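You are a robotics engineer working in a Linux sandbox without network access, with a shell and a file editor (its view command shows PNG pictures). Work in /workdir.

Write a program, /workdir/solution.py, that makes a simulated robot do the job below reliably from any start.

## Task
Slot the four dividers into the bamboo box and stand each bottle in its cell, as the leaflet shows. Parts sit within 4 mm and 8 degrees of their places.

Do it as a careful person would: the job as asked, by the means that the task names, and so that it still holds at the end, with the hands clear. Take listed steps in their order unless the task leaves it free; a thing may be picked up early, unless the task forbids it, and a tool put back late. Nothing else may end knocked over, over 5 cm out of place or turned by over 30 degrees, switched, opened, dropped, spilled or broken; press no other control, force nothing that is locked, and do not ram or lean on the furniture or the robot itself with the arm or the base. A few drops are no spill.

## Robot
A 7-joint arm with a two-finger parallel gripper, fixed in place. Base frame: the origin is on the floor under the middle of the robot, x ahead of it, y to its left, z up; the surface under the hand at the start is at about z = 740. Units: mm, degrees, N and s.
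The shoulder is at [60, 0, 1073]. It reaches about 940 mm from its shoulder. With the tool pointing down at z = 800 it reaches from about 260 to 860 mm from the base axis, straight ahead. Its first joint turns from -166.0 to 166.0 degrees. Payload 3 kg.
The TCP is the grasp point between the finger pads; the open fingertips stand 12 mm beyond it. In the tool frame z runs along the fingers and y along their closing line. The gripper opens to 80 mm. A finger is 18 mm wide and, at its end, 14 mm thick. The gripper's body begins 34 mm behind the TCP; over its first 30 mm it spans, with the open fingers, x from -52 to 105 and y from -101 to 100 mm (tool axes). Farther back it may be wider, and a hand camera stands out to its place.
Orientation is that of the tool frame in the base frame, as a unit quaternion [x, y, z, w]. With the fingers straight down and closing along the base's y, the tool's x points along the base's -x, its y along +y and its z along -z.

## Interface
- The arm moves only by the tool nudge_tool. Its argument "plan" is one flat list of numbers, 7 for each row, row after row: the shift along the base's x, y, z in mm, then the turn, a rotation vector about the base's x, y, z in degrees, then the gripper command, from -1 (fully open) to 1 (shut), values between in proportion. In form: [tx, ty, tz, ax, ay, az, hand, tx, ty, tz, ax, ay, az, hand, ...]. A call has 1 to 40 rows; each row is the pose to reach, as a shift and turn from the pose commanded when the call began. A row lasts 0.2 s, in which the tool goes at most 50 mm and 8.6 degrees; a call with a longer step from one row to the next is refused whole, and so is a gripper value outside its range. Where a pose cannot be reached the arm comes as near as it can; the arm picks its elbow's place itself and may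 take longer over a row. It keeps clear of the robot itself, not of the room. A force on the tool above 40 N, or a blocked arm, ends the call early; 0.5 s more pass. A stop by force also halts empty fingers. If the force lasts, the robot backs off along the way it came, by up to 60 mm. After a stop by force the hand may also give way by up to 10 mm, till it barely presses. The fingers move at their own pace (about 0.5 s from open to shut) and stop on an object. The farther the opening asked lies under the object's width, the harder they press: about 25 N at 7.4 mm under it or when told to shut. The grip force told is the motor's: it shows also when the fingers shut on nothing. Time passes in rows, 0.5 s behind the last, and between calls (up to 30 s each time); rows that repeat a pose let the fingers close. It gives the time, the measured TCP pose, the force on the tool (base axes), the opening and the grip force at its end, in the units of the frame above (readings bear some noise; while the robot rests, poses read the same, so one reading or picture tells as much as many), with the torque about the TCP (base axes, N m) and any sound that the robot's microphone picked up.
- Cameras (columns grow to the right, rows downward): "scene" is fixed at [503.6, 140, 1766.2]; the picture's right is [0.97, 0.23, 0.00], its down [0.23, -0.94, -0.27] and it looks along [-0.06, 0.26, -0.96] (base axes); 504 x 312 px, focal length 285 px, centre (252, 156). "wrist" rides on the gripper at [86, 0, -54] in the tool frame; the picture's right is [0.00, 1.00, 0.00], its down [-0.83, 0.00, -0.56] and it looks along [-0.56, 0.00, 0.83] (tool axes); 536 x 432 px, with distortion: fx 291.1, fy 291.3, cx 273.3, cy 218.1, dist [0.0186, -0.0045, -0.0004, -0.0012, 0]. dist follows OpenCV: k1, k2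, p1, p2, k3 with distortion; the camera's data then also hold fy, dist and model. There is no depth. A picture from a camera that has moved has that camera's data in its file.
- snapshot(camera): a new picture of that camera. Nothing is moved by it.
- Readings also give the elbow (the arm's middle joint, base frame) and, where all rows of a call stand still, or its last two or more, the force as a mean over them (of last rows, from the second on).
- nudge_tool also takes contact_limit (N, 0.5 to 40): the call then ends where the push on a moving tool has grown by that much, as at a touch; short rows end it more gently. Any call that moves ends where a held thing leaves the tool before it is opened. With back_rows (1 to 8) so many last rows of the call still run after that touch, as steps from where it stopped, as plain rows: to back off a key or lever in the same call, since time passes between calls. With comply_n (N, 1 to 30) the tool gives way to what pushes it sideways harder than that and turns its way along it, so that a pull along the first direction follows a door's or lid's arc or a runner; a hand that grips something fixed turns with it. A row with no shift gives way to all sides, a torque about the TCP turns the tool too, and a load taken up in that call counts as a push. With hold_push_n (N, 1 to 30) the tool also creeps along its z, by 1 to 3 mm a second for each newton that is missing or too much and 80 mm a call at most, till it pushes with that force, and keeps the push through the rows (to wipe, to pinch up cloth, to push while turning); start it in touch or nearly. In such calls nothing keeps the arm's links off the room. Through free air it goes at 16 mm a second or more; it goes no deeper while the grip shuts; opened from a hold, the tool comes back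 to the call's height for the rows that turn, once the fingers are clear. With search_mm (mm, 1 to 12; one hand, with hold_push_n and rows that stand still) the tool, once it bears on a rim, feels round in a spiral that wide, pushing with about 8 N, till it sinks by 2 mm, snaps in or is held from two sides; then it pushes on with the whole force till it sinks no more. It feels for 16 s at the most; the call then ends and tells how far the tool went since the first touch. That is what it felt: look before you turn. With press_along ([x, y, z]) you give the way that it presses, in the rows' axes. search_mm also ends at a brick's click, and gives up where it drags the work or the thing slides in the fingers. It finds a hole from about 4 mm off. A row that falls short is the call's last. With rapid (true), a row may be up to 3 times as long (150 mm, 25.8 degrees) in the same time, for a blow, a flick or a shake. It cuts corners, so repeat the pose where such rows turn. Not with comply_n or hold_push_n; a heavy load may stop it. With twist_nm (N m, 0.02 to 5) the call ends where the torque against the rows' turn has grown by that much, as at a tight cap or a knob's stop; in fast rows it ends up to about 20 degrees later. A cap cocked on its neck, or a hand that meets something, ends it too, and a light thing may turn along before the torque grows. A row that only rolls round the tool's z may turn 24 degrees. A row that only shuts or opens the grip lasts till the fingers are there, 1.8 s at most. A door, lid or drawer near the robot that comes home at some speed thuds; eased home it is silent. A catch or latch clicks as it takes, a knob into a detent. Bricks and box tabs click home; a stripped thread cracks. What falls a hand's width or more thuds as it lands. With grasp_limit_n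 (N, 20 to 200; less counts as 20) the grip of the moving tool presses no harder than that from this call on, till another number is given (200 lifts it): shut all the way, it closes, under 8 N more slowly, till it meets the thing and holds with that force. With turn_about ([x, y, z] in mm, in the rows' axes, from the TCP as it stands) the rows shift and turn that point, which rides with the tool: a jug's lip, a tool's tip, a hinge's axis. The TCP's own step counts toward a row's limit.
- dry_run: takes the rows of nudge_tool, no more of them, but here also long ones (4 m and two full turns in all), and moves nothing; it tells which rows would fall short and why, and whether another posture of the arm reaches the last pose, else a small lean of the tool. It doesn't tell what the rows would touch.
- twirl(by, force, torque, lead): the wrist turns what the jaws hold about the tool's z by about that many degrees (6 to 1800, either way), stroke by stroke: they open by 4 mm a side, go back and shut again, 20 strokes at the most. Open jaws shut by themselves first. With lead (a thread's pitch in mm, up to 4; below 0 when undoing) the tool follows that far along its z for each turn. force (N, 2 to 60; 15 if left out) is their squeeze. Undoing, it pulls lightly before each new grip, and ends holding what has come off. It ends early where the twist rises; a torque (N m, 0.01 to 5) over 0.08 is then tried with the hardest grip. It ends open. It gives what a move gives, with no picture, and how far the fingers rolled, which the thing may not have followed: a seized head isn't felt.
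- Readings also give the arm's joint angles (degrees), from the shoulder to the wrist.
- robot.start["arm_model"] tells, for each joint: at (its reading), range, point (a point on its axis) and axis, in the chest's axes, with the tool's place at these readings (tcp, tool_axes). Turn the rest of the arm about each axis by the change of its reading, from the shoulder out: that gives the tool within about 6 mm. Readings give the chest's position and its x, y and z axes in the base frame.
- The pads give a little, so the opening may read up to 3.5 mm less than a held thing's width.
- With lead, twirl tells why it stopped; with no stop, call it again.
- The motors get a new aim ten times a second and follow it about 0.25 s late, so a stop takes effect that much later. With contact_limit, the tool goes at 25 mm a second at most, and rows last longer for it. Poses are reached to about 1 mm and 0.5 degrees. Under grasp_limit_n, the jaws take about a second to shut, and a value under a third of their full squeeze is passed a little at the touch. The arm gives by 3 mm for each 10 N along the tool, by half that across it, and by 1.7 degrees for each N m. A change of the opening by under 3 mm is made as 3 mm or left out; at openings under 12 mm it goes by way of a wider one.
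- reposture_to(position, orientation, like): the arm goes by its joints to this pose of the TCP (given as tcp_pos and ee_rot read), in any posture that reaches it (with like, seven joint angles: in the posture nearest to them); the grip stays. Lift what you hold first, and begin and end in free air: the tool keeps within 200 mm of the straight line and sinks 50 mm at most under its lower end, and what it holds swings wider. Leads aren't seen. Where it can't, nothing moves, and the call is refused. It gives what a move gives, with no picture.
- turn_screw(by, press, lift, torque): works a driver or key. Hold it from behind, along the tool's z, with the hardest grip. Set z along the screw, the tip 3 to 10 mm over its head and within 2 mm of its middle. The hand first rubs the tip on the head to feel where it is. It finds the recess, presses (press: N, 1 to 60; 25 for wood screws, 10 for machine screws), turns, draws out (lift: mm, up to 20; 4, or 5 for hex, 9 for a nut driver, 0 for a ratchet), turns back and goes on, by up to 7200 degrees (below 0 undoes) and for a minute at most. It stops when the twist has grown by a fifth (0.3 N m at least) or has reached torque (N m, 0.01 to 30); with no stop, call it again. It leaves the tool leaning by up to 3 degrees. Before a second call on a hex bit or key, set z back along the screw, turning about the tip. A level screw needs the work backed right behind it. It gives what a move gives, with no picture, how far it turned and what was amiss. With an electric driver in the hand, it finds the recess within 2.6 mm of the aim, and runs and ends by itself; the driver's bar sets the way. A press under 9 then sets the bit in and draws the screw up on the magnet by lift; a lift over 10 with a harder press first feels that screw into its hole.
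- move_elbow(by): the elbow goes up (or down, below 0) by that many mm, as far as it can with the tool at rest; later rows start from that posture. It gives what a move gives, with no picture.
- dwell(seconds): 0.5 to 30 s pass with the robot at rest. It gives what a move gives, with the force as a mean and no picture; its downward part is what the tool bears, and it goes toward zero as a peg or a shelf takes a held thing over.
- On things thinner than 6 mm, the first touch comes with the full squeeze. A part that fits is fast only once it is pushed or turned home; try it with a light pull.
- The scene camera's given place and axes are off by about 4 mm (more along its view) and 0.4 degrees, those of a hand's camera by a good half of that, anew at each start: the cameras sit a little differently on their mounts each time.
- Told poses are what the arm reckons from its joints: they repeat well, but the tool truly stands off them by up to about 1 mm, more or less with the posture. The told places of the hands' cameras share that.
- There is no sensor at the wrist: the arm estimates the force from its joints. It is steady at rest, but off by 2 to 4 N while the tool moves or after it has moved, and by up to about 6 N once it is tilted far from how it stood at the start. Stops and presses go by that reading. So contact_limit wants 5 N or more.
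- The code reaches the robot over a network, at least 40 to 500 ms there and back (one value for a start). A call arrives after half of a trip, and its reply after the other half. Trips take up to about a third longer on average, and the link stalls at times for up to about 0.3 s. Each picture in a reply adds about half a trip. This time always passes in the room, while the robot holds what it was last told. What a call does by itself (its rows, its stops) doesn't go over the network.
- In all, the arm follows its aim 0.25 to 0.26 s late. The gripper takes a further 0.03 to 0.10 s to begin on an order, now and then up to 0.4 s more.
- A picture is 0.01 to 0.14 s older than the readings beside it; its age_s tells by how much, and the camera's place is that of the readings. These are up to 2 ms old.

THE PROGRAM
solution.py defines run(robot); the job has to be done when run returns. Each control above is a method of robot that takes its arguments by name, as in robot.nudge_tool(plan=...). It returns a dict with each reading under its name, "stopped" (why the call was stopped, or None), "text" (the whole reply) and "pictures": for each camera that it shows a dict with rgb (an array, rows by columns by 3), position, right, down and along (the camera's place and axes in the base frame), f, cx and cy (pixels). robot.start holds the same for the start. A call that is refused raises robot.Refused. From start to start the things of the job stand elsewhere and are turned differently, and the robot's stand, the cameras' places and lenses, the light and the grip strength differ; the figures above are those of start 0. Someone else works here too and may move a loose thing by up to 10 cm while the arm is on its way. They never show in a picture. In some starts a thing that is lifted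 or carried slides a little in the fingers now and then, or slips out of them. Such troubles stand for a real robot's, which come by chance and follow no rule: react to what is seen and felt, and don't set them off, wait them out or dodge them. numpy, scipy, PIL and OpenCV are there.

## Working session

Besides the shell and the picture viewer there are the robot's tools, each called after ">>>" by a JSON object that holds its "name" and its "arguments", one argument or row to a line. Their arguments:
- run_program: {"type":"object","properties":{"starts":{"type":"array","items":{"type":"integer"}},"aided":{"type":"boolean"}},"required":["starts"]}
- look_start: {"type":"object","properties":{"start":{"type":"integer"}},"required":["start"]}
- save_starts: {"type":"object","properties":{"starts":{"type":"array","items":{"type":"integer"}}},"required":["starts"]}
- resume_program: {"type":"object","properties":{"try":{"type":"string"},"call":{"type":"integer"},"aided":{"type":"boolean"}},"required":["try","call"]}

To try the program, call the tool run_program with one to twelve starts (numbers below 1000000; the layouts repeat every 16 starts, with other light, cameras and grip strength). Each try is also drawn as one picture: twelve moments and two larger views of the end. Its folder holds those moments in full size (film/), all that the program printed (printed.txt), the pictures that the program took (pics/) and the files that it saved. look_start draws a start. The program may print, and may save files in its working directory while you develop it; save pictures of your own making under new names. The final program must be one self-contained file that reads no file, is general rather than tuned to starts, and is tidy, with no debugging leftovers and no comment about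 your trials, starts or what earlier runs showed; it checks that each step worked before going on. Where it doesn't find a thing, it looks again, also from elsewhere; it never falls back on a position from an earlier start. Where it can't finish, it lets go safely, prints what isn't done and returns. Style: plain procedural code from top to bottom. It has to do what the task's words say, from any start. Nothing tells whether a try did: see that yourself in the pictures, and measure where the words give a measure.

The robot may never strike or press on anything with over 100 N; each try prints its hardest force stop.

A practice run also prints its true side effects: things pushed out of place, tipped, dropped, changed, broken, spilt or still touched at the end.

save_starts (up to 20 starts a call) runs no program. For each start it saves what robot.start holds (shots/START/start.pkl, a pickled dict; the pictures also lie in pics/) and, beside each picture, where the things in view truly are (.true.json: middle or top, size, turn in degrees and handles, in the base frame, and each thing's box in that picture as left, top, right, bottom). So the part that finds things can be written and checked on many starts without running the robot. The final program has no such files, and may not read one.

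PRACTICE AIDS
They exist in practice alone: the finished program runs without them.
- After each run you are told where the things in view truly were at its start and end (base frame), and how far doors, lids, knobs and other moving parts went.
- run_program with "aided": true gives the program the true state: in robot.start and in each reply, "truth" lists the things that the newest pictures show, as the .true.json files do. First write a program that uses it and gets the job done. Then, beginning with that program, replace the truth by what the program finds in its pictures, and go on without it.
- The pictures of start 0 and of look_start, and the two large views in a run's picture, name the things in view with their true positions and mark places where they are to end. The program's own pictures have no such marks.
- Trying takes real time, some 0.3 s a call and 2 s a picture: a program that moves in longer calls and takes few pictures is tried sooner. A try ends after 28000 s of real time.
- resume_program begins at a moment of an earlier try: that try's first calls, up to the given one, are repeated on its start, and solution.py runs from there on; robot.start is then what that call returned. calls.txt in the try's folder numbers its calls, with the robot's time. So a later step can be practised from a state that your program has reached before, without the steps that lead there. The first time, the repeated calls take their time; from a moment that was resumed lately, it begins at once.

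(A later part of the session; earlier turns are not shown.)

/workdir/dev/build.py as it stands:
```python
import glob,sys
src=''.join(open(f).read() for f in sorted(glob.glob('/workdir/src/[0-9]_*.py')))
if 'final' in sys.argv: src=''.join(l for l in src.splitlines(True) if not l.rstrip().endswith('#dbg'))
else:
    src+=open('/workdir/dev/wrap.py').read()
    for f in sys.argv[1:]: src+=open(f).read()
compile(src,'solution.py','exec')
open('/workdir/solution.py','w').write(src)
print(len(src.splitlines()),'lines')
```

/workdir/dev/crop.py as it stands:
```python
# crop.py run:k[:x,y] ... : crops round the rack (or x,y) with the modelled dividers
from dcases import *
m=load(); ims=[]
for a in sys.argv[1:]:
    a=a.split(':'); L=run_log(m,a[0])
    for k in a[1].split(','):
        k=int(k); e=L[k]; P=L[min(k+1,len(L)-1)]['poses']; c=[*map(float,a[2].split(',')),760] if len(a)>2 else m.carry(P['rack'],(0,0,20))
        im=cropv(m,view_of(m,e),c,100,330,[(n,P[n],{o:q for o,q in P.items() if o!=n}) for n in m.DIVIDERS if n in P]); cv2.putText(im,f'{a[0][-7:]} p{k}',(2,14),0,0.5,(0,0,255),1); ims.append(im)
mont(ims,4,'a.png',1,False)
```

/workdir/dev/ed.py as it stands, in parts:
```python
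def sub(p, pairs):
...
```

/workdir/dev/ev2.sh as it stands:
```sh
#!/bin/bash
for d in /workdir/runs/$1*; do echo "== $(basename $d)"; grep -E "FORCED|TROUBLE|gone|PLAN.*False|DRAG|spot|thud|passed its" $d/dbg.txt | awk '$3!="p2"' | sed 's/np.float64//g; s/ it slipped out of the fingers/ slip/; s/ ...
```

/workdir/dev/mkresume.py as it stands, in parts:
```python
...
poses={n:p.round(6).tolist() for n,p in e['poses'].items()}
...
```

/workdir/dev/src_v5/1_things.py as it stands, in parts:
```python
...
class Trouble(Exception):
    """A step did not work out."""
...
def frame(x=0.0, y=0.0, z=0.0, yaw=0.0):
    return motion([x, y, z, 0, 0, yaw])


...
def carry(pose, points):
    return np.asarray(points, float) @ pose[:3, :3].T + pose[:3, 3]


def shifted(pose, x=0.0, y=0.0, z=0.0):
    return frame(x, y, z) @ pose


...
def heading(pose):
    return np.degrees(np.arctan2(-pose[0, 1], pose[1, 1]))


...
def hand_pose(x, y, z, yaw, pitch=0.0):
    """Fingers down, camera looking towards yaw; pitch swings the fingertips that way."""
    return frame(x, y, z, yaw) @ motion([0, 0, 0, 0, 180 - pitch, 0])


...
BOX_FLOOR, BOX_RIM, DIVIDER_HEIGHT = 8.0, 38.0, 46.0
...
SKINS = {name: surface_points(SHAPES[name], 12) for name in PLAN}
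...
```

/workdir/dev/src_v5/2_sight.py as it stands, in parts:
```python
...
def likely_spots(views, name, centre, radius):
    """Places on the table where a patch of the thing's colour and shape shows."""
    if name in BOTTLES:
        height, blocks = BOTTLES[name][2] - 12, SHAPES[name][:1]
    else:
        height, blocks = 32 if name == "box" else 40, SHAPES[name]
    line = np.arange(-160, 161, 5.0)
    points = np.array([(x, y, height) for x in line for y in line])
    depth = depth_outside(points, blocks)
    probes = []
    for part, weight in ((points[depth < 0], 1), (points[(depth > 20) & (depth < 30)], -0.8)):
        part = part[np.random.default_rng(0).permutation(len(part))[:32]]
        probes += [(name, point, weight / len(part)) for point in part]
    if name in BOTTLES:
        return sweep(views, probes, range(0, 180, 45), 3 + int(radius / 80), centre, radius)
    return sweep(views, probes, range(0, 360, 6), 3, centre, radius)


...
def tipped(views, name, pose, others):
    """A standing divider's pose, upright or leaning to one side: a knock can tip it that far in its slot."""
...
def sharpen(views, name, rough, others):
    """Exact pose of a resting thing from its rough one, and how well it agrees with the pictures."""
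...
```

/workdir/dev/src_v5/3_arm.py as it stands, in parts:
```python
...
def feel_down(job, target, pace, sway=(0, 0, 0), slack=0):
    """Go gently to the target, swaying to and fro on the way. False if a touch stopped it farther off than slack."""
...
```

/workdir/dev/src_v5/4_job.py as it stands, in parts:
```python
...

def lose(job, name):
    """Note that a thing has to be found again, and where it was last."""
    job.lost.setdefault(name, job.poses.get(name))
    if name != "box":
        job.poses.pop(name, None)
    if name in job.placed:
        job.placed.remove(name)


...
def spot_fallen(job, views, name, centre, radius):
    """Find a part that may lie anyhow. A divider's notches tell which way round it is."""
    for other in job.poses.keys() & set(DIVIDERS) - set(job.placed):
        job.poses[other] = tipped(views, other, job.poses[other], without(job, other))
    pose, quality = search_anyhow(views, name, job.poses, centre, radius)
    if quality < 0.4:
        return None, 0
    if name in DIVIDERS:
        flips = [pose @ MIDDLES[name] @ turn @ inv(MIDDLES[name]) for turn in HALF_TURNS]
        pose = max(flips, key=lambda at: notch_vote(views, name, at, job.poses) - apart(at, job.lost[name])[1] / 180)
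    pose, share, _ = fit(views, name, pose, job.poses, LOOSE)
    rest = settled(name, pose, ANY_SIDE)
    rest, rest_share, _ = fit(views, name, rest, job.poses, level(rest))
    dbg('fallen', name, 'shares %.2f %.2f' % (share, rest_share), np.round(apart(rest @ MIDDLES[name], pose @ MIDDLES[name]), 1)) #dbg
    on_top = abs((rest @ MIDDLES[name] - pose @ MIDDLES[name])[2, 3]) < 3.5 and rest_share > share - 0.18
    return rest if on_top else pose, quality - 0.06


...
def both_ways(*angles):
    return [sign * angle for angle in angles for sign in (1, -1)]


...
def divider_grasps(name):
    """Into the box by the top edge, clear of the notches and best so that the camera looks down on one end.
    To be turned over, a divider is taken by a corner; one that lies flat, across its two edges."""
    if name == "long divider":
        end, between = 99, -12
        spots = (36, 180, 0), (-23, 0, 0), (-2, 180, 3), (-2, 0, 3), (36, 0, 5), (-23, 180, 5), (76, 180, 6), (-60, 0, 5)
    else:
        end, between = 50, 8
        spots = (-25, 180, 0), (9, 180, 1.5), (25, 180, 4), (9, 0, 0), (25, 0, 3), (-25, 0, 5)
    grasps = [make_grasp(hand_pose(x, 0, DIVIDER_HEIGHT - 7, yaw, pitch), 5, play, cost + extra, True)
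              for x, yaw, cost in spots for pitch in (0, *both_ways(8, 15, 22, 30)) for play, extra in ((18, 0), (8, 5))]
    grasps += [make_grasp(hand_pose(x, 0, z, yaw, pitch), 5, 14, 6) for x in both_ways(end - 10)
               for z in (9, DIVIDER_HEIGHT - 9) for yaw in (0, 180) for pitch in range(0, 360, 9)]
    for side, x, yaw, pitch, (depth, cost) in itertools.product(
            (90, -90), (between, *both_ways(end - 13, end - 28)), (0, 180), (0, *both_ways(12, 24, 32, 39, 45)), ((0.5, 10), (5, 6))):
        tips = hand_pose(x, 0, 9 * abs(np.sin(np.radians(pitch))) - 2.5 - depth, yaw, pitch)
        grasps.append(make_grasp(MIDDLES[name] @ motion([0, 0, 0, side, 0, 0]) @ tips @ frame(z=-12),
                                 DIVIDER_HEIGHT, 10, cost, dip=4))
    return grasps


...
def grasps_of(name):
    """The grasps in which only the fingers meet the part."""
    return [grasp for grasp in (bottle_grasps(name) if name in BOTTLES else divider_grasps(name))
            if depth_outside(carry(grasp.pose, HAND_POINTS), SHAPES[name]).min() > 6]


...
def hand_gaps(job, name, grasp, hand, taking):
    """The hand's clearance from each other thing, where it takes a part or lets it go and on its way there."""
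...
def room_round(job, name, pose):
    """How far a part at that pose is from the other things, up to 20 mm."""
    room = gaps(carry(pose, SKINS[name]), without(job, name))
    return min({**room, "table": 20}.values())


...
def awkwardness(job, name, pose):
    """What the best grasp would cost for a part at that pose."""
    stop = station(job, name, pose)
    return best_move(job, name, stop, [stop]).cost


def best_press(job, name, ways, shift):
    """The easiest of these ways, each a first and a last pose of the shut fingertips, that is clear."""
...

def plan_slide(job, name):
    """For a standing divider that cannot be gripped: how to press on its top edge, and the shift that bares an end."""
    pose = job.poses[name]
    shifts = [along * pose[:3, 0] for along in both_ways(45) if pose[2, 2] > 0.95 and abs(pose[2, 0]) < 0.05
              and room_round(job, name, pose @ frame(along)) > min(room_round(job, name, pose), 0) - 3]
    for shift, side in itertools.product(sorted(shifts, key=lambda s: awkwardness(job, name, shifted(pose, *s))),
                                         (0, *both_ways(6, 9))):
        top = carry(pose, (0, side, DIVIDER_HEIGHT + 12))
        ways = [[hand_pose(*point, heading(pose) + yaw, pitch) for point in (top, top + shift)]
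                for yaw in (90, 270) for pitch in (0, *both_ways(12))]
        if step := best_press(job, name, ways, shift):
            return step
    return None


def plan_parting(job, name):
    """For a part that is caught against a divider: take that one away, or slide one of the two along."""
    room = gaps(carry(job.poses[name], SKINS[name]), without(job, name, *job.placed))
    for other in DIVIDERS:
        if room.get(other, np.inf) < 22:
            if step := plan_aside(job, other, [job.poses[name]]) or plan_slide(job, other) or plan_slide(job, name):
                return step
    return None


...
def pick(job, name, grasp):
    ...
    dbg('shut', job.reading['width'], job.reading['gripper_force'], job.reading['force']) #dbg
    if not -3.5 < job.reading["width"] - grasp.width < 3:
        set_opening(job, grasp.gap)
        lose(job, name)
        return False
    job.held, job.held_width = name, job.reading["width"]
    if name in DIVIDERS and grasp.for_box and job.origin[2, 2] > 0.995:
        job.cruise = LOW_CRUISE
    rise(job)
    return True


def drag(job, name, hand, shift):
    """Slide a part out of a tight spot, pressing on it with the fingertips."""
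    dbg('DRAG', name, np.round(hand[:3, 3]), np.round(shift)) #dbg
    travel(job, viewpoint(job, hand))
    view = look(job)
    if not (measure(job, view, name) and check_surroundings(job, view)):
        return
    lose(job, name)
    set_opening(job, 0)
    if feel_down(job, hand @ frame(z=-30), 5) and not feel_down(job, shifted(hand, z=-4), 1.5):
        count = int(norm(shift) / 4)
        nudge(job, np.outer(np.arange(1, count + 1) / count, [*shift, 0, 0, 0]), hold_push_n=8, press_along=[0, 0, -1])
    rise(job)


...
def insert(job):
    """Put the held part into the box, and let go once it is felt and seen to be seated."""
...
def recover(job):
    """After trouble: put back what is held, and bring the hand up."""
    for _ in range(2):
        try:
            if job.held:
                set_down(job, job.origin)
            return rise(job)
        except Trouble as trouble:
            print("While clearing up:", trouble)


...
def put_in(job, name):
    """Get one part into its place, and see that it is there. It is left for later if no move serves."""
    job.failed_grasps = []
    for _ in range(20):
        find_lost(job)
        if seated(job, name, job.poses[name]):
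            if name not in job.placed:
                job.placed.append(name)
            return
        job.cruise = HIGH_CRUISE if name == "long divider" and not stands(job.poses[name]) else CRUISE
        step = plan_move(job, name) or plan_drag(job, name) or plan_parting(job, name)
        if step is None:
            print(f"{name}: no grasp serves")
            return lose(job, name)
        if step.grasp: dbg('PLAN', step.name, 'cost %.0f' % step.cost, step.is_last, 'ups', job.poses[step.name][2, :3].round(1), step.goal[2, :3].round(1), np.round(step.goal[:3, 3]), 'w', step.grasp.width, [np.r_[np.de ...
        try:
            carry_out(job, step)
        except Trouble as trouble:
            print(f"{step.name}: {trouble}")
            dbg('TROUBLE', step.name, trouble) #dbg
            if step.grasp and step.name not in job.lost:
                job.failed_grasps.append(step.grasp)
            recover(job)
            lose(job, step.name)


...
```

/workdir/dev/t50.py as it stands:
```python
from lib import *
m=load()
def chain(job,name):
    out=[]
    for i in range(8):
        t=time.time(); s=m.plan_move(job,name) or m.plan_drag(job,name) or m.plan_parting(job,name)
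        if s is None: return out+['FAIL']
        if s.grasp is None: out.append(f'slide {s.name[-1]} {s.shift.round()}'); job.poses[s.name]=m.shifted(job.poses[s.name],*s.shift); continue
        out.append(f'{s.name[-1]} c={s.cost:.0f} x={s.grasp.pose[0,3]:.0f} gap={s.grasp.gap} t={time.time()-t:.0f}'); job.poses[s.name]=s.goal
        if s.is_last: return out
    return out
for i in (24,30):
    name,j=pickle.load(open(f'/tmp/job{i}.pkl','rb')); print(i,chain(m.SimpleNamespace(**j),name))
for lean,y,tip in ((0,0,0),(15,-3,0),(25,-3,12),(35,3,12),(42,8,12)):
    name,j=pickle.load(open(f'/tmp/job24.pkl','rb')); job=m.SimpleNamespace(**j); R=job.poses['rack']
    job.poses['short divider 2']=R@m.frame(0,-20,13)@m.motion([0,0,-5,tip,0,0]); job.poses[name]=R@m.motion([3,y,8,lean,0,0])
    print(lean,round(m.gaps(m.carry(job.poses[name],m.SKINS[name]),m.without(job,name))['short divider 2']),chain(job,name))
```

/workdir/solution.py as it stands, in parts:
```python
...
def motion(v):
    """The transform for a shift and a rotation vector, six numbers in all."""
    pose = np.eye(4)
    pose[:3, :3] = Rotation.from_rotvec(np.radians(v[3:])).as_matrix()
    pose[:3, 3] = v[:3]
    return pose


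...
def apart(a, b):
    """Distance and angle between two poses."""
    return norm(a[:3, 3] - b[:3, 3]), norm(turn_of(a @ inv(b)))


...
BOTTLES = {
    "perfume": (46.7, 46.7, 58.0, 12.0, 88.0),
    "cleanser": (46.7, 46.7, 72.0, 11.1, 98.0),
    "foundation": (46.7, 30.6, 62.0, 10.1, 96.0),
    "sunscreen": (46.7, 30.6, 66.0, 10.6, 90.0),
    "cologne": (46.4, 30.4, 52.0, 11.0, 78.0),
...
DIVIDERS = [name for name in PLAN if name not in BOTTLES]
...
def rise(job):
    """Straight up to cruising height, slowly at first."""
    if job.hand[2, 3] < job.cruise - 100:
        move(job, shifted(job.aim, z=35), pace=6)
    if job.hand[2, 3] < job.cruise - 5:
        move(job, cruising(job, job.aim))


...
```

>>> {"name": "run_program", "arguments": {
  "starts": [0,3,5,8,11,13],
  "aided": true
}}

```text
start 0: the program ran to its end; ended at 511 s after 226 calls; force stops 0; side effects: none; picture: runs/029_start0/film.png
truly, at the start (base frame, mm): bamboo box middle [356.0, 438.0, 759.0], turned -39.0 degrees; long divider middle [290.0, 700.0, 771.0], turned -45.0 degrees; short divider middle [262.0, 672.0, 771.0], turned -45.0 degrees; short divider middle [233.0, 643.0, 771.0], turned -45.0 degrees; short divider middle [205.0, 615.0, 771.0], turned -45.0 degrees; perfume bottle middle [507.0, 611.0, 784.0], turned -62.0 degrees; cleanser bottle middle [536.0, 439.0, 789.0], turned 85.0 degrees; foundation bottle middle [800.0, 297.0, 788.0], turned 88.0 degrees; sunscreen bottle middle [609.0, 370.0, 785.0], turned 18.0 degrees; cologne bottle middle [573.0, 183.0, 779.0], turned -44.0 degrees; hair oil bottle middle [610.0, 492.0, 782.0], turned 50.0 degrees; nail polish bottle middle [707.0, 440.0, 780.0], turned 155.0 degrees; nail polish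 bottle middle [344.0, 300.0, 780.0], turned -128.0 degrees
truly, at the end (base frame, mm): bamboo box middle [357.0, 435.0, 759.0], turned -39.0 degrees; long divider middle [352.0, 429.0, 771.0], turned -39.0 degrees; short divider middle [325.0, 461.0, 771.0], turned 51.0 degrees; short divider middle [370.0, 425.0, 771.0], turned 51.0 degrees; short divider middle [402.0, 400.0, 771.0], turned 51.0 degrees; perfume bottle middle [507.0, 611.0, 784.0], turned -62.0 degrees; cleanser bottle middle [536.0, 439.0, 789.0], turned 85.0 degrees; foundation bottle middle [800.0, 297.0, 788.0], turned 88.0 degrees; sunscreen bottle middle [609.0, 370.0, 785.0], turned 18.0 degrees; cologne bottle middle [573.0, 183.0, 779.0], turned -44.0 degrees; hair oil bottle middle [610.0, 492.0, 782.0], turned 50.0 degrees; nail polish bottle middle [707.0, 440.0, 780.0], turned 155.0 degrees; nail polish bottle middle [344.0, 300.0, 780.0], turned -128.0 degrees; leaflet middle [735.0, 630.0, 873.0], turned -45.0 degrees
long divider: it slipped out of the fingers
short divider 1: it slipped out of the fingers
short divider 2: it slipped out of the fingers
Not done: perfume, cleanser, foundation, sunscreen, cologne, hair oil, red polish, pink polish
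cpu 102, time 511, calls 226, pictures 56

start 3: the program ran to its end; ended at 433 s after 182 calls; force stops 0; side effects: none; picture: runs/029_start3/film.png
truly, at the start (base frame, mm): bamboo box middle [299.0, 470.0, 759.0], turned 108.0 degrees; long divider middle [184.0, 735.0, 771.0], turned -45.0 degrees; short divider middle [156.0, 707.0, 771.0], turned -45.0 degrees; short divider middle [127.0, 679.0, 771.0], turned -45.0 degrees; short divider middle [99.0, 651.0, 771.0], turned -45.0 degrees; perfume bottle middle [601.0, 445.0, 784.0], turned -146.0 degrees; cleanser bottle middle [486.0, 154.0, 789.0], turned -134.0 degrees; foundation bottle middle [676.0, 376.0, 788.0], turned 155.0 degrees; sunscreen bottle middle [398.0, 309.0, 785.0], turned 45.0 degrees; cologne bottle middle [604.0, 283.0, 779.0], turned -125.0 degrees; hair oil bottle middle [465.0, 244.0, 782.0], turned -19.0 degrees; nail polish bottle middle [505.0, 510.0, 780.0], turned 8.0 degrees; nail polish bottle middle [332.0, 254.0, 780.0], turned -137.0 degrees
truly, at the end (base frame, mm): bamboo box middle [300.0, 473.0, 759.0], turned 108.0 degrees; long divider middle [308.0, 476.0, 771.0], turned 108.0 degrees; short divider middle [312.0, 435.0, 771.0], turned -162.0 degrees; short divider middle [295.0, 489.0, 771.0], turned -161.0 degrees; short divider middle [282.0, 527.0, 771.0], turned -162.0 degrees; perfume bottle middle [601.0, 445.0, 784.0], turned -146.0 degrees; cleanser bottle middle [486.0, 154.0, 789.0], turned -134.0 degrees; foundation bottle middle [676.0, 376.0, 788.0], turned 155.0 degrees; sunscreen bottle middle [398.0, 309.0, 785.0], turned 45.0 degrees; cologne bottle middle [604.0, 283.0, 779.0], turned -125.0 degrees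; hair oil bottle middle [465.0, 244.0, 782.0], turned -19.0 degrees; nail polish bottle middle [505.0, 510.0, 780.0], turned 8.0 degrees; nail polish bottle middle [332.0, 254.0, 780.0], turned -137.0 degrees
long divider: it slipped out of the fingers
short divider 1: it slipped out of the fingers
short divider 2: it slipped out of the fingers
Not done: perfume, cleanser, foundation, sunscreen, cologne, hair oil, red polish, pink polish
cpu 95, time 433, calls 182, pictures 50

start 5: the program ran to its end; ended at 421 s after 184 calls; force stops 0; side effects: none; picture: runs/029_start5/film.png
truly, at the start (base frame, mm): bamboo box middle [442.0, 483.0, 759.0], turned -119.0 degrees; long divider middle [255.0, 735.0, 771.0], turned -45.0 degrees; short divider middle [226.0, 707.0, 771.0], turned -45.0 degrees; short divider middle [198.0, 679.0, 771.0], turned -45.0 degrees; short divider middle [170.0, 651.0, 771.0], turned -45.0 degrees; perfume bottle middle [720.0, 381.0, 784.0], turned 174.0 degrees; cleanser bottle middle [515.0, 296.0, 789.0], turned -107.0 degrees; foundation bottle middle [662.0, 511.0, 788.0], turned 87.0 degrees; sunscreen bottle middle [282.0, 384.0, 785.0], turned 124.0 degrees; cologne bottle middle [625.0, 266.0, 779.0], turned 18.0 degrees; hair oil bottle middle [774.0, 239.0, 782.0], turned -140.0 degrees; nail polish bottle middle [654.0, 331.0, 780.0], turned 131.0 degrees; nail polish bottle middle [656.0, 191.0, 780.0], turned -121.0 degrees
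truly, at the end (base frame, mm): bamboo box middle [440.0, 480.0, 759.0], turned -119.0 degrees; long divider middle [433.0, 484.0, 771.0], turned -119.0 degrees; short divider middle [460.0, 516.0, 771.0], turned -29.0 degrees; short divider middle [433.0, 466.0, 771.0], turned -29.0 degrees; short divider middle [413.0, 430.0, 771.0], turned -29.0 degrees; perfume bottle middle [720.0, 381.0, 784.0], turned 174.0 degrees; cleanser bottle middle [515.0, 296.0, 789.0], turned -107.0 degrees; foundation bottle middle [662.0, 511.0, 788.0], turned 87.0 degrees; sunscreen bottle middle [282.0, 384.0, 785.0], turned 124.0 degrees; cologne bottle middle [625.0, 266.0, 779.0], turned 18.0 degrees; hair oil bottle middle [774.0, 239.0, 782.0], turned -140.0 degrees; nail polish bottle middle [654.0, 331.0, 780.0], turned 131.0 degrees; nail polish bottle middle [656.0, 191.0, 780.0], turned -121.0 degrees; leaflet middle [541.0, 783.0, 873.0], turned -42.0 degrees
long divider: it slipped out of the fingers
short divider 1: it slipped out of the fingers
short divider 2: it slipped out of the fingers
Not done: perfume, cleanser, foundation, sunscreen, cologne, hair oil, red polish, pink polish
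cpu 96, time 421, calls 184, pictures 50

start 8: the program ran to its end; ended at 399 s after 173 calls; force stops 0; side effects: none; picture: runs/029_start8/film.png
truly, at the start (base frame, mm): bamboo box middle [389.0, 333.0, 759.0], turned -172.0 degrees; long divider middle [254.0, 665.0, 771.0], turned -45.0 degrees; short divider middle [226.0, 636.0, 771.0], turned -45.0 degrees; short divider middle [198.0, 608.0, 771.0], turned -45.0 degrees; short divider middle [170.0, 580.0, 771.0], turned -45.0 degrees; perfume bottle middle [481.0, 488.0, 784.0], turned 35.0 degrees; cleanser bottle middle [631.0, 81.0, 789.0], turned 70.0 degrees; foundation bottle middle [532.0, 227.0, 788.0], turned 175.0 degrees; sunscreen bottle middle [377.0, 553.0, 785.0], turned -30.0 degrees; cologne bottle middle [738.0, 290.0, 779.0], turned 48.0 degrees; hair oil bottle middle [454.0, 146.0, 782.0], turned 115.0 degrees; nail polish bottle middle [722.0, 50.0, 780.0], turned -84.0 degrees; nail polish bottle middle [575.0, 145.0, 780.0], turned -78.0 degrees
truly, at the end (base frame, mm): bamboo box middle [386.0, 334.0, 759.0], turned -172.0 degrees; long divider middle [385.0, 341.0, 771.0], turned -172.0 degrees; short divider middle [427.0, 339.0, 771.0], turned -82.0 degrees; short divider middle [370.0, 331.0, 771.0], turned -82.0 degrees; short divider middle [330.0, 325.0, 771.0], turned -82.0 degrees; perfume bottle middle [481.0, 488.0, 784.0], turned 35.0 degrees; cleanser bottle middle [631.0, 81.0, 789.0], turned 70.0 degrees; foundation bottle middle [532.0, 227.0, 788.0], turned 175.0 degrees; sunscreen bottle middle [377.0, 553.0, 785.0], turned -30.0 degrees; cologne bottle middle [738.0, 290.0, 779.0], turned 48.0 degrees; hair oil bottle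 middle [454.0, 146.0, 782.0], turned 115.0 degrees; nail polish bottle middle [722.0, 50.0, 780.0], turned -84.0 degrees; nail polish bottle middle [575.0, 145.0, 780.0], turned -78.0 degrees
long divider: it slipped out of the fingers
short divider 1: it slipped out of the fingers
short divider 2: it slipped out of the fingers
Not done: perfume, cleanser, foundation, sunscreen, cologne, hair oil, red polish, pink polish
cpu 98, time 399, calls 173, pictures 50

start 11: the program ran to its end; ended at 399 s after 193 calls; force stops 0; side effects: none; picture: runs/029_start11/film.png
truly, at the start (base frame, mm): bamboo box middle [561.0, 358.0, 759.0], turned 96.0 degrees; long divider middle [550.0, 590.0, 771.0], turned -90.0 degrees; short divider middle [510.0, 590.0, 771.0], turned -90.0 degrees; short divider middle [470.0, 590.0, 771.0], turned -90.0 degrees; short divider middle [430.0, 590.0, 771.0], turned -90.0 degrees; perfume bottle middle [351.0, 163.0, 784.0], turned 179.0 degrees; cleanser bottle middle [652.0, -160.0, 789.0], turned -86.0 degrees; foundation bottle middle [491.0, -100.0, 788.0], turned -108.0 degrees; sunscreen bottle middle [483.0, 122.0, 785.0], turned -143.0 degrees; cologne bottle middle [574.0, 177.0, 779.0], turned -155.0 degrees; hair oil bottle middle [390.0, 33.0, 782.0], turned 25.0 degrees; nail polish bottle middle [349.0, -46.0, 780.0], turned 104.0 degrees; nail polish bottle middle [404.0, 346.0, 780.0], turned 29.0 degrees; leaflet middle [798.0, 246.0, 873.0], turned -80.0 degrees
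truly, at the end (base frame, mm): bamboo box middle [561.0, 362.0, 759.0], turned 96.0 degrees; long divider middle [568.0, 363.0, 771.0], turned 96.0 degrees; short divider middle [565.0, 322.0, 771.0], turned -174.0 degrees; short divider middle [559.0, 378.0, 771.0], turned -174.0 degrees; short divider middle [554.0, 420.0, 771.0], turned -174.0 degrees; perfume bottle middle [351.0, 163.0, 784.0], turned 179.0 degrees; cleanser bottle middle [652.0, -160.0, 789.0], turned -86.0 degrees; foundation bottle middle [491.0, -100.0, 788.0], turned -108.0 degrees; sunscreen bottle middle [483.0, 122.0, 785.0], turned -143.0 degrees; cologne bottle middle [574.0, 177.0, 779.0], turned -155.0 degrees; hair oil bottle middle [390.0, 33.0, 782.0], turned 25.0 degrees; nail polish bottle middle [349.0, -46.0, 780.0], turned 104.0 degrees; nail polish bottle middle [404.0, 346.0, 780.0], turned 29.0 degrees; leaflet middle [798.0, 246.0, 873.0], turned -80.0 degrees
long divider: it slipped out of the fingers
short divider 1: it slipped out of the fingers
short divider 2: it slipped out of the fingers
Not done: perfume, cleanser, foundation, sunscreen, cologne, hair oil, red polish, pink polish
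cpu 95, time 399, calls 193, pictures 50

start 13: the program ran to its end; ended at 610 s after 253 calls; force stops 0; side effects: none; picture: runs/029_start13/film.png
truly, at the start (base frame, mm): bamboo box middle [56.0, 531.0, 759.0], turned -60.0 degrees; long divider middle [42.0, 806.0, 771.0], turned -45.0 degrees; short divider middle [14.0, 778.0, 771.0], turned -45.0 degrees; short divider middle [-14.0, 750.0, 771.0], turned -45.0 degrees; short divider middle [-42.0, 721.0, 771.0], turned -45.0 degrees; perfume bottle middle [149.0, 627.0, 784.0], turned 63.0 degrees; cleanser bottle middle [592.0, 463.0, 789.0], turned -104.0 degrees; foundation bottle middle [231.0, 589.0, 788.0], turned -136.0 degrees; sunscreen bottle middle [397.0, 218.0, 785.0], turned -10.0 degrees; cologne bottle middle [367.0, 449.0, 779.0], turned -130.0 degrees; hair oil bottle middle [483.0, 349.0, 782.0], turned -108.0 degrees; nail polish bottle middle [310.0, 483.0, 780.0], turned 21.0 degrees; nail polish bottle middle [359.0, 364.0, 780.0], turned 163.0 degrees; leaflet middle [435.0, 805.0, 873.0], turned -52.0 degrees
truly, at the end (base frame, mm): bamboo box middle [58.0, 528.0, 759.0], turned -61.0 degrees; long divider middle [51.0, 525.0, 771.0], turned -60.0 degrees; short divider middle [38.0, 564.0, 771.0], turned 30.0 degrees; short divider middle [66.0, 514.0, 771.0], turned 30.0 degrees; short divider middle [86.0, 479.0, 771.0], turned 30.0 degrees; perfume bottle middle [149.0, 627.0, 784.0], turned 63.0 degrees; cleanser bottle middle [592.0, 463.0, 789.0], turned -104.0 degrees; foundation bottle middle [231.0, 589.0, 788.0], turned -136.0 degrees; cologne bottle middle [367.0, 449.0, 779.0], turned -130.0 degrees; nail polish bottle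 middle [310.0, 483.0, 780.0], turned 21.0 degrees; nail polish bottle middle [359.0, 364.0, 780.0], turned 163.0 degrees; leaflet middle [435.0, 805.0, 873.0], turned -52.0 degrees
long divider: it slipped out of the fingers
long divider: it slipped out of the fingers
short divider 1: it slipped out of the fingers
short divider 2: it slipped out of the fingers
Not done: perfume, cleanser, foundation, sunscreen, cologne, hair oil, red polish, pink polish
cpu 125, time 609, calls 253, pictures 60
```

```bash
cd /workdir/dev; grep -n "FORCED\|TROUBLE" ../runs/019_start23/dbg.txt | cut -c1-100; python3 mkresume.py 019_start23 15; echo "STAGES = STAGES[:2]" >> /tmp/resume_tail.py; cd ..; python3 dev/build.py /tmp/resume_tail.py; sed -n 52,66p runs/019_start23/calls.txt | tr '\n' ';'
```

```text
83:129 c54 p14 FORCED DROP short divider 1 [150.2 692.2 950.5] 52.1
85:130 c55 p14 TROUBLE short divider 1 it slipped out of the fingers
call 57 lost {'short divider 1': array([155., 778., 748.])} placed 1
1729 lines
52 125.9 s nudge_tool;53 127.6 s nudge_tool;54 129.1 s nudge_tool;55 130.3 s nudge_tool;56 133.0 s nudge_tool;57 133.2 s snapshot;58 135.7 s nudge_tool;59 136.0 s snapshot;60 142.0 s nudge_tool;61 142.3 s snapshot;62 144.8 s nudge_tool;63 145.1 s snapshot;64 147.6 s nudge_tool;65 147.8 s snapshot;
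```

>>> {"name": "resume_program", "arguments": {
  "try": "019_start23",
  "call": 55,
  "aided": true
}}

```text
start 23: the program ran to its end; ended at 511 s after 158 calls; force stops 0; side effects: none; picture: runs/030_start23/film.png
truly, at the start (base frame, mm): bamboo box middle [272.0, 547.0, 759.0], turned -67.0 degrees; long divider middle [184.0, 806.0, 771.0], turned -45.0 degrees; short divider middle [155.0, 778.0, 771.0], turned -45.0 degrees; short divider middle [127.0, 750.0, 771.0], turned -45.0 degrees; short divider middle [99.0, 721.0, 771.0], turned -45.0 degrees; perfume bottle middle [743.0, 523.0, 784.0], turned -161.0 degrees; cleanser bottle middle [542.0, 497.0, 789.0], turned 34.0 degrees; foundation bottle middle [629.0, 407.0, 788.0], turned 79.0 degrees; sunscreen bottle middle [394.0, 287.0, 785.0], turned -47.0 degrees; cologne bottle middle [491.0, 329.0, 779.0], turned 16.0 degrees; hair oil bottle middle [396.0, 401.0, 782.0], turned -53.0 degrees; nail polish bottle middle [438.0, 576.0, 780.0], turned -78.0 degrees; nail polish bottle middle [493.0, 420.0, 780.0], turned 45.0 degrees
truly, at the end (base frame, mm): bamboo box middle [273.0, 545.0, 759.0], turned -67.0 degrees; long divider middle [265.0, 542.0, 771.0], turned -67.0 degrees; short divider middle [279.0, 530.0, 771.0], turned 24.0 degrees; short divider middle [257.0, 583.0, 771.0], turned 23.0 degrees; short divider middle [295.0, 492.0, 771.0], turned 23.0 degrees; perfume bottle middle [743.0, 523.0, 784.0], turned -161.0 degrees; cleanser bottle middle [542.0, 497.0, 789.0], turned 34.0 degrees; foundation bottle middle [629.0, 407.0, 788.0], turned 79.0 degrees; sunscreen bottle middle [394.0, 287.0, 785.0], turned -47.0 degrees; cologne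 bottle middle [491.0, 329.0, 779.0], turned 16.0 degrees; hair oil bottle middle [396.0, 401.0, 782.0], turned -53.0 degrees; nail polish bottle middle [438.0, 576.0, 780.0], turned -78.0 degrees; nail polish bottle middle [493.0, 420.0, 780.0], turned 45.0 degrees; leaflet middle [512.0, 810.0, 873.0], turned -57.0 degrees
Not done: perfume, cleanser, foundation, sunscreen, cologne, hair oil, red polish, pink polish
cpu 63, time 511, calls 155, pictures 36
```

```bash
cd /workdir/dev; ./ev2.sh 030 | cut -c1-120; grep -A7 DRAG ../runs/030_start23/dbg.txt | grep -v " move " | cut -c1-140;  python3 mkresume.py 027_start13 17; echo "STAGES = STAGES[:2]" >> /tmp/resume_tail.py; cd ..; python3 dev/build.py /tmp/resume_tail.py
```

```text
== 030_start23
c8 p3 spot short 1 0.55 TRUE d=[ 17.5 -27.1 -0,] t=0/0.8
c8 p3 DRAG short 2 [126,751,806.] [ 32,-32, 0.]
c22 p6 spot short 2 0.58 TRUE d=[ 6.4 32, -7.8] t=12/91.2
c53 p13 PLAN short 2 cost 141 [-0,-1,-0.] [1,0,0.] [403,620,790.] w 46.0 [[45, 642, 14, 168], [45, 594, 2, 59]
c74 p16 PLAN short 2 cost 72 [1,0,0.] [0,0,1.] [440,500,740.] w 5 [[63, 598, 6, 71], [27, 575, 11, 68]]
144 c8 p3 DRAG short divider 2 [126. 751. 806.] [ 32. -32.   0.]
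171 c11 p4 measure short divider 2 0.96 TRUE d=[-0.4 -0.6 -0. ] yaw=0.2 tilt=0/0.0
179 c14 p4 TEXT [126.2, 751.4, 807.3] [1.5, 2.0, 1.0] stopped in row 23: the force on the tool changed b []
call 60 lost {'short divider 1': array([ 15., 777., 748.])} placed 1
1729 lines
```

```bash
cd /workdir/dev; grep -A3 "c14 p4 TEXT" ../runs/030_start23/dbg.txt | cut -c1-170; python3 crop.py 030_start23:3,4,5,6
```

```text
179 c14 p4 TEXT [126.2, 751.4, 807.3] [1.5, 2.0, 1.0] stopped in row 23: the force on the tool changed b []
185 c14 p4 move [  4.2   4.6 -33.4  -0.   -0.1  -0.1] err [-1.55  0.34 -5.09  0.05 -0.3   0.31] F [1.5, 2.0, 1.0] [ 85  52   1  81 -14  38  52] w 0.0 stopped in row 23: t
188 c15 p4 move [ 31.9 -31.7   0.    0.    0.    0. ] err [ 1.01  2.71  1.42 -0.39 -0.29 -0.11] F [-2.8, 6.0, 7.0] [ 82  47   1  91 -15  32  50] w 0.0 
190 c16 p4 move [ 0.  0. 35.  0. -0.  0.] err [ 1.61 -2.37  4.95  0.64  0.27 -0.03] F [1.0, 1.1, -1.2] [ 82  44   1  92 -15  36  50] w 0.0 
```

View /workdir/dev/a.png

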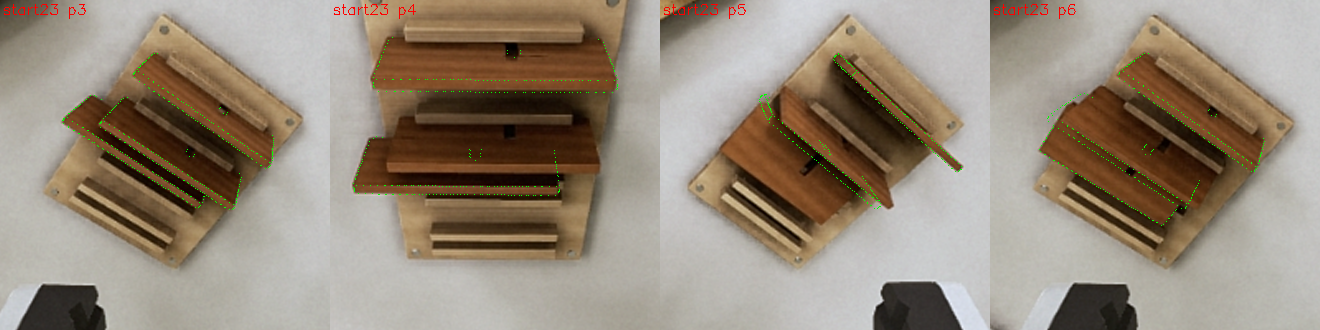

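>>> {"name": "resume_program", "arguments": {
  "try": "027_start13",
  "call": 57,
  "aided": true
}}

```text
start 13: the program ran to its end; ended at 485 s after 161 calls; force stops 0; side effects: none; picture: runs/031_start13/film.png
truly, at the start (base frame, mm): bamboo box middle [56.0, 531.0, 759.0], turned -60.0 degrees; long divider middle [42.0, 806.0, 771.0], turned -45.0 degrees; short divider middle [14.0, 778.0, 771.0], turned -45.0 degrees; short divider middle [-14.0, 750.0, 771.0], turned -45.0 degrees; short divider middle [-42.0, 721.0, 771.0], turned -45.0 degrees; perfume bottle middle [149.0, 627.0, 784.0], turned 63.0 degrees; cleanser bottle middle [592.0, 463.0, 789.0], turned -104.0 degrees; foundation bottle middle [231.0, 589.0, 788.0], turned -136.0 degrees; sunscreen bottle middle [397.0, 218.0, 785.0], turned -10.0 degrees; cologne bottle middle [367.0, 449.0, 779.0], turned -130.0 degrees; hair oil bottle middle [483.0, 349.0, 782.0], turned -108.0 degrees; nail polish bottle middle [310.0, 483.0, 780.0], turned 21.0 degrees; nail polish bottle middle [359.0, 364.0, 780.0], turned 163.0 degrees; leaflet middle [435.0, 805.0, 873.0], turned -52.0 degrees
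truly, at the end (base frame, mm): bamboo box middle [57.0, 528.0, 759.0], turned -60.0 degrees; long divider middle [50.0, 524.0, 771.0], turned -60.0 degrees; short divider middle [37.0, 564.0, 771.0], turned 30.0 degrees; short divider middle [65.0, 515.0, 771.0], turned 30.0 degrees; short divider middle [85.0, 479.0, 771.0], turned 30.0 degrees; perfume bottle middle [149.0, 627.0, 784.0], turned 63.0 degrees; cleanser bottle middle [592.0, 463.0, 789.0], turned -104.0 degrees; foundation bottle middle [231.0, 589.0, 788.0], turned -136.0 degrees; cologne bottle middle [367.0, 449.0, 779.0], turned -130.0 degrees; nail polish bottle middle [310.0, 483.0, 780.0], turned 21.0 degrees; nail polish bottle middle [359.0, 364.0, 780.0], turned 163.0 degrees; leaflet middle [435.0, 805.0, 873.0], turned -52.0 degrees
Not done: perfume, cleanser, foundation, sunscreen, cologne, hair oil, red polish, pink polish
cpu 37, time 484, calls 158, pictures 33
```

```bash
cd /workdir/dev; export OMP_NUM_THREADS=1; ./ev2.sh 031 | cut -c1-120; cat > /tmp/e.py <<'E'
import sys; sys.path.insert(0,'/workdir/dev')
from ed import sub
sub('4_job.py',[
(("def plan_slide(","def plan_parting("),'''def plan_slide(job, name):
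    """For a standing divider that cannot be gripped: how to push it along by one end, so that the other is bare."""
    pose = job.poses[name]
    ends = [end for end in (1, -1) if pose[2, 2] > 0.95 and abs(pose[2, 0]) < 0.05
            and room_round(job, name, pose @ frame(45 * end)) > min(room_round(job, name, pose), 0) - 3]
    ends.sort(key=lambda end: awkwardness(job, name, pose @ frame(45 * end)))
    for side, end in itertools.product((0, *both_ways(3, 6, 9)), ends):
        start = carry(pose, (-end * (SKINS[name][:, 0].max() + 14), side, DIVIDER_HEIGHT + 5))
        shift = 50 * end * pose[:3, 0]
        ways = [[hand_pose(*point, heading(pose) + yaw, pitch) for point in (start, start + shift)]
                for yaw in (0, 180) for pitch in (0, *both_ways(12))]
        if step := best_press(job, name, ways, shift):
            return step
    return None


'''),
('''pressing on it with the fingertips."""''','''with the shut fingertips on top of it or behind it."""'''),
("""    if feel_down(job, hand @ frame(z=-30), 5) and not feel_down(job, shifted(hand, z=-4), 1.5):
        count""","""    if not feel_down(job, hand @ frame(z=-30), 5):
        raise Trouble("the hand met something on its way down")
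    if feel_down(job, shifted(hand, z=-4), 1.5):
        feel_down(job, shifted(job.aim, *shift), 3)
    else:
        count"""),
])
E
python3 /tmp/e.py; python3 t50.py; python3 mkresume.py 019_start23 15; echo "STAGES = STAGES[:2]" >> /tmp/resume_tail.py; cd ..; python3 dev/build.py /tmp/resume_tail.py
```

```text
== 031_start13
c10 p3 spot short 1 0.4 TRUE d=[ 34.6 -33.6 6,] t=0/28.9
c10 p3 PLAN short 1 cost 37 [0.1 0.5 0.9] [0,0,1.] [340,580,740.] w 5 [[29, 594, 20, 47], [0, 601, 39, 117]]
c78 p13 PLAN short 3 cost 7 [0,0,1.] [0,0,1.] [400,540,740.] w 5 [[0, 665, 51, 9], [0, 578, 36, 14]]
24 ['slide 2 [ 35. -35.   0.]', '1 c=33 x=-40 gap=19 t=4', '1 c=1 x=-25 gap=23 t=0']
30 ['r c=39 x=-89 gap=19 t=3', 'r c=1 x=-23 gap=23 t=0']
0 15 ['slide 2 [ 35. -35.   0.]', '1 c=6 x=-25 gap=23 t=0']
15 0 ['3 c=0 x=-25 gap=23 t=7', 'FAIL']
25 1 ['3 c=8 x=-25 gap=13 t=5', 'FAIL']
35 0 ['3 c=8 x=-25 gap=13 t=6', 'FAIL']
42 0 ['3 c=8 x=-25 gap=13 t=6', 'slide 2 [-35.  35.  -0.]', '1 c=8 x=25 gap=23 t=0']
call 57 lost {'short divider 1': array([155., 778., 748.])} placed 1
1734 lines
```

```bash
cd /workdir/dev; export OMP_NUM_THREADS=1; sed -i 's/itertools.product((0, \*both_ways(3, 6, 9)), ends)/itertools.product((0, *both_ways(5, 10, 12, 14)), ends)/' ../src/4_job.py; python3 t50.py | tail -5; cd ..; python3 dev/build.py /tmp/resume_tail.py
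```

```text
0 15 ['slide 2 [ 35. -35.   0.]', '1 c=6 x=-25 gap=23 t=0']
15 0 ['3 c=0 x=-25 gap=23 t=7', 'slide 2 [ 35. -35.   0.]', '1 c=5 x=-25 gap=23 t=0']
25 1 ['3 c=8 x=-25 gap=13 t=5', 'slide 2 [-35.  35.  -0.]', '1 c=11 x=25 gap=23 t=0']
35 0 ['3 c=8 x=-25 gap=13 t=6', 'slide 2 [-35.  35.  -0.]', '1 c=8 x=25 gap=23 t=0']
42 0 ['3 c=8 x=-25 gap=13 t=6', 'slide 2 [-35.  35.  -0.]', '1 c=8 x=25 gap=23 t=0']
1734 lines
```

>>> {"name": "resume_program", "arguments": {
  "try": "019_start23",
  "call": 55,
  "aided": true
}}

```text
start 23: the program ran to its end; ended at 437 s after 133 calls; force stops 0; side effects: none; picture: runs/032_start23/film.png
truly, at the start (base frame, mm): bamboo box middle [272.0, 547.0, 759.0], turned -67.0 degrees; long divider middle [184.0, 806.0, 771.0], turned -45.0 degrees; short divider middle [155.0, 778.0, 771.0], turned -45.0 degrees; short divider middle [127.0, 750.0, 771.0], turned -45.0 degrees; short divider middle [99.0, 721.0, 771.0], turned -45.0 degrees; perfume bottle middle [743.0, 523.0, 784.0], turned -161.0 degrees; cleanser bottle middle [542.0, 497.0, 789.0], turned 34.0 degrees; foundation bottle middle [629.0, 407.0, 788.0], turned 79.0 degrees; sunscreen bottle middle [394.0, 287.0, 785.0], turned -47.0 degrees; cologne bottle middle [491.0, 329.0, 779.0], turned 16.0 degrees; hair oil bottle middle [396.0, 401.0, 782.0], turned -53.0 degrees; nail polish bottle middle [438.0, 576.0, 780.0], turned -78.0 degrees; nail polish bottle middle [493.0, 420.0, 780.0], turned 45.0 degrees
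truly, at the end (base frame, mm): bamboo box middle [273.0, 545.0, 759.0], turned -67.0 degrees; long divider middle [265.0, 542.0, 771.0], turned -67.0 degrees; short divider middle [257.0, 583.0, 771.0], turned 23.0 degrees; short divider middle [278.0, 530.0, 771.0], turned 23.0 degrees; short divider middle [295.0, 493.0, 771.0], turned 23.0 degrees; perfume bottle middle [743.0, 523.0, 784.0], turned -161.0 degrees; cleanser bottle middle [542.0, 497.0, 789.0], turned 34.0 degrees; foundation bottle middle [629.0, 407.0, 788.0], turned 79.0 degrees; sunscreen bottle middle [394.0, 287.0, 785.0], turned -47.0 degrees; cologne bottle middle [491.0, 329.0, 779.0], turned 16.0 degrees; hair oil bottle middle [396.0, 401.0, 782.0], turned -53.0 degrees; nail polish bottle middle [438.0, 576.0, 780.0], turned -78.0 degrees; nail polish bottle middle [493.0, 420.0, 780.0], turned 45.0 degrees; leaflet middle [512.0, 810.0, 873.0], turned -57.0 degrees
Not done: perfume, cleanser, foundation, sunscreen, cologne, hair oil, red polish, pink polish
cpu 54, time 436, calls 130, pictures 33
```

```bash
cd /workdir/dev; ./ev2.sh 032 | cut -c1-120
```

```text
== 032_start23
c8 p3 spot short 1 0.52 TRUE d=[ 17.3 -27.5 0.5] t=0/1.0
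c8 p3 DRAG short 2 [ 74,789,799.] [ 35,-35, 0.]
c23 p6 spot short 2 0.65 TRUE d=[-1.3 -0.4 1,] t=0/0.7
c23 p6 PLAN short 1 cost 33 [0,0,1.] [0,0,1.] [380,620,740.] w 5 [[1, 691, 56, 4], [0, 652, 47, 19]]
```

```bash
cd /workdir; rm -rf dev/src_v5; cp -r src dev/src_v5; python3 dev/build.py final; awk 'length>120{print FILENAME": "FNR": "$0}' src/*.py | grep -v "#dbg$"; python3 - <<'E'
import ast,re
s=open('/workdir/solution.py').read(); t=ast.parse(s)
names=[n.name for n in t.body if isinstance(n,(ast.FunctionDef,ast.ClassDef))]+[x.id for n in t.body if isinstance(n,ast.Assign) for tt in n.targets for x in ast.walk(tt) if isinstance(x,ast.Name)]+[a.asname or a.name for n in t.body if isinstance(n,(ast.Import,ast.ImportFrom)) for a in n.names]
print([n for n in names if len(re.findall(r'\b'+n+r'\b',s))<2])
for f in ast.walk(t):
    if isinstance(f,ast.FunctionDef):
        st={x.id for x in ast.walk(f) if isinstance(x,ast.Name) and isinstance(x.ctx,ast.Store)}|{a.arg for a in f.args.args}; ld={x.id for x in ast.walk(f) if isinstance(x,ast.Name) and isinstance(x.ctx,ast.Load)}
        if st-ld-{'_'}: print(f.name,st-ld-{'_'})
E
```

```text
1633 lines
src/2_sight.py: 310:     leans = [pose @ frame(z=5) @ motion([0, 0, 0, lean, 0, 0]) @ frame(z=-5) for lean in (0, 12, -12) if pose[2, 2] > 0.95]
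src/2_sight.py: 339:         points = carry(pose, [[(x + dx, 2.5 * np.sign(facing), foot + z) for z in range(0, 19, 3)] for dx in (0, -7, 7)])
src/4_job.py: 289:         spots = (36, 180, 0), (-23, 0, 0), (-2, 180, 3), (-2, 0, 3), (36, 0, 5), (-23, 180, 5), (76, 180, 6), (-60, 0, 5)
src/4_job.py: 294:               for x, yaw, cost in spots for pitch in (0, *both_ways(8, 15, 22, 30)) for play, extra in ((18, 0), (8, 5))]
src/4_job.py: 298:             (90, -90), (between, *both_ways(end - 13, end - 28)), (0, 180), (0, *both_ways(12, 24, 32, 39, 45)), ((0.5, 10), (5, 6))):
src/4_job.py: 425:     start.costs += [4 * sum(apart(grasp.pose, failed.pose)[1] < 12 for failed in job.failed_grasps) for grasp in grasps_of(name)]
src/4_job.py: 455:         near = sorted((gap, other) for hand in hands for other, gap in hand_gaps(job, name, step.grasp, hand, True).items()
src/4_job.py: 488:             drags.append((min(awkwardness(job, name, shifted(flat, *way[-1])), 40) - rooms[-1] + distance / 20, way[-1]))
src/4_job.py: 489:     presses = [(along * SKINS[name][:, 0].max(), hand_pose(0, 0, half + 12, yaw, pitch)) for along in (0, *both_ways(0.4))
[]
```

```bash
cd /workdir/dev; export OMP_NUM_THREADS=1; cat > /tmp/e.py <<'E'
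import sys; sys.path.insert(0,'/workdir/dev')
from ed import sub
sub('2_sight.py',[
("""    leans = [pose @ frame(z=5) @ motion([0, 0, 0, lean, 0, 0]) @ frame(z=-5) for lean in (0, 12, -12) if pose[2, 2] > 0.95]
""","""    leans = [pose @ motion([0, 0, 5, lean, 0, 0]) @ frame(z=-5) for lean in (0, 12, -12) if pose[2, 2] > 0.95]
"""),
("""        points = carry(pose, [[(x + dx, 2.5 * np.sign(facing), foot + z) for z in range(0, 19, 3)] for dx in (0, -7, 7)])
""","""        face = 2.5 * np.sign(facing)
        points = carry(pose, [[(x + dx, face, foot + z) for z in range(0, 19, 3)] for dx in (0, -7, 7)])
"""),
])
sub('4_job.py',[
("""        spots = (36, 180, 0), (-23, 0, 0), (-2, 180, 3), (-2, 0, 3), (36, 0, 5), (-23, 180, 5), (76, 180, 6), (-60, 0, 5)
""","""        spots = [(36, 180, 0), (-23, 0, 0), (-2, 180, 3), (-2, 0, 3),
                 (36, 0, 5), (-23, 180, 5), (76, 180, 6), (-60, 0, 5)]
"""),
("spots = (-25, 180, 0), (9, 180, 1.5), (25, 180, 4), (9, 0, 0), (25, 0, 3), (-25, 0, 5)","spots = [(-25, 180, 0), (9, 180, 1.5), (25, 180, 4), (9, 0, 0), (25, 0, 3), (-25, 0, 5)]"),
("""both_ways(8, 15, 22, 30)) for play, extra in ((18, 0), (8, 5))]""","""both_ways(8, 15, 22, 30))
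              for play, extra in ((18, 0), (8, 5))]"""),
("""end - 28)), (0, 180), (0, *both_ways(12, 24, 32, 39, 45)), ((0.5, 10), (5, 6))):""","""end - 28)), (0, 180),
            (0, *both_ways(12, 24, 32, 39, 45)), ((0.5, 10), (5, 6))):"""),
("""    start.costs += [4 * sum(apart(grasp.pose, failed.pose)[1] < 12 for failed in job.failed_grasps) for grasp in grasps_of(name)]
""","""    for failed in job.failed_grasps:
        start.costs += [4 * (apart(grasp.pose, failed.pose)[1] < 12) for grasp in grasps_of(name)]
"""),
("""        near = sorted((gap, other) for hand in hands for other, gap in hand_gaps(job, name, step.grasp, hand, True).items()
                      if other in movable and gap < 12)
""","""        rooms = [hand_gaps(job, name, step.grasp, hand, True) for hand in hands]
        near = sorted((gap, other) for room in rooms for other, gap in room.items() if other in movable and gap < 12)
"""),
("""            drags.append((min(awkwardness(job, name, shifted(flat, *way[-1])), 40) - rooms[-1] + distance / 20, way[-1]))
""","""            cost = min(awkwardness(job, name, shifted(flat, *way[-1])), 40) - rooms[-1] + distance / 20
            drags.append((cost, way[-1]))
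"""),
("""hand_pose(0, 0, half + 12, yaw, pitch)) for along in (0, *both_ways(0.4))
""","""hand_pose(0, 0, half + 12, yaw, pitch)) for along in (0, 0.4, -0.4)
"""),
("""        except Trouble as trouble:
            print("While""","""        except (Trouble, job.robot.Refused) as trouble:
            print("While"""),
("""    if name in DIVIDERS:
        guess = tipped([view], name, guess, others)
    if name in BOTTLES:
        pose, quality = sharpen([view], name, guess, others)
    else:
""","""    if name in BOTTLES:
        pose, quality = sharpen([view], name, guess, others)
    else:
        guess = tipped([view], name, guess, others) if name in DIVIDERS else guess
"""),
("""            return lose(job, name)
""","""            lose(job, name)
            return
"""),
("""            return rise(job)
""","""            rise(job)
            return
"""),
])
E
python3 /tmp/e.py; cd ..; python3 dev/build.py final; awk 'length>120' solution.py; grep -n -i -E "dbg|debug|run [0-9]|start [0-9]|open\(|pickle|truth" solution.py; rm -rf dev/src_v6; cp -r src dev/src_v6; cp solution.py dev/final_v6.py
```

```text
1640 lines
```

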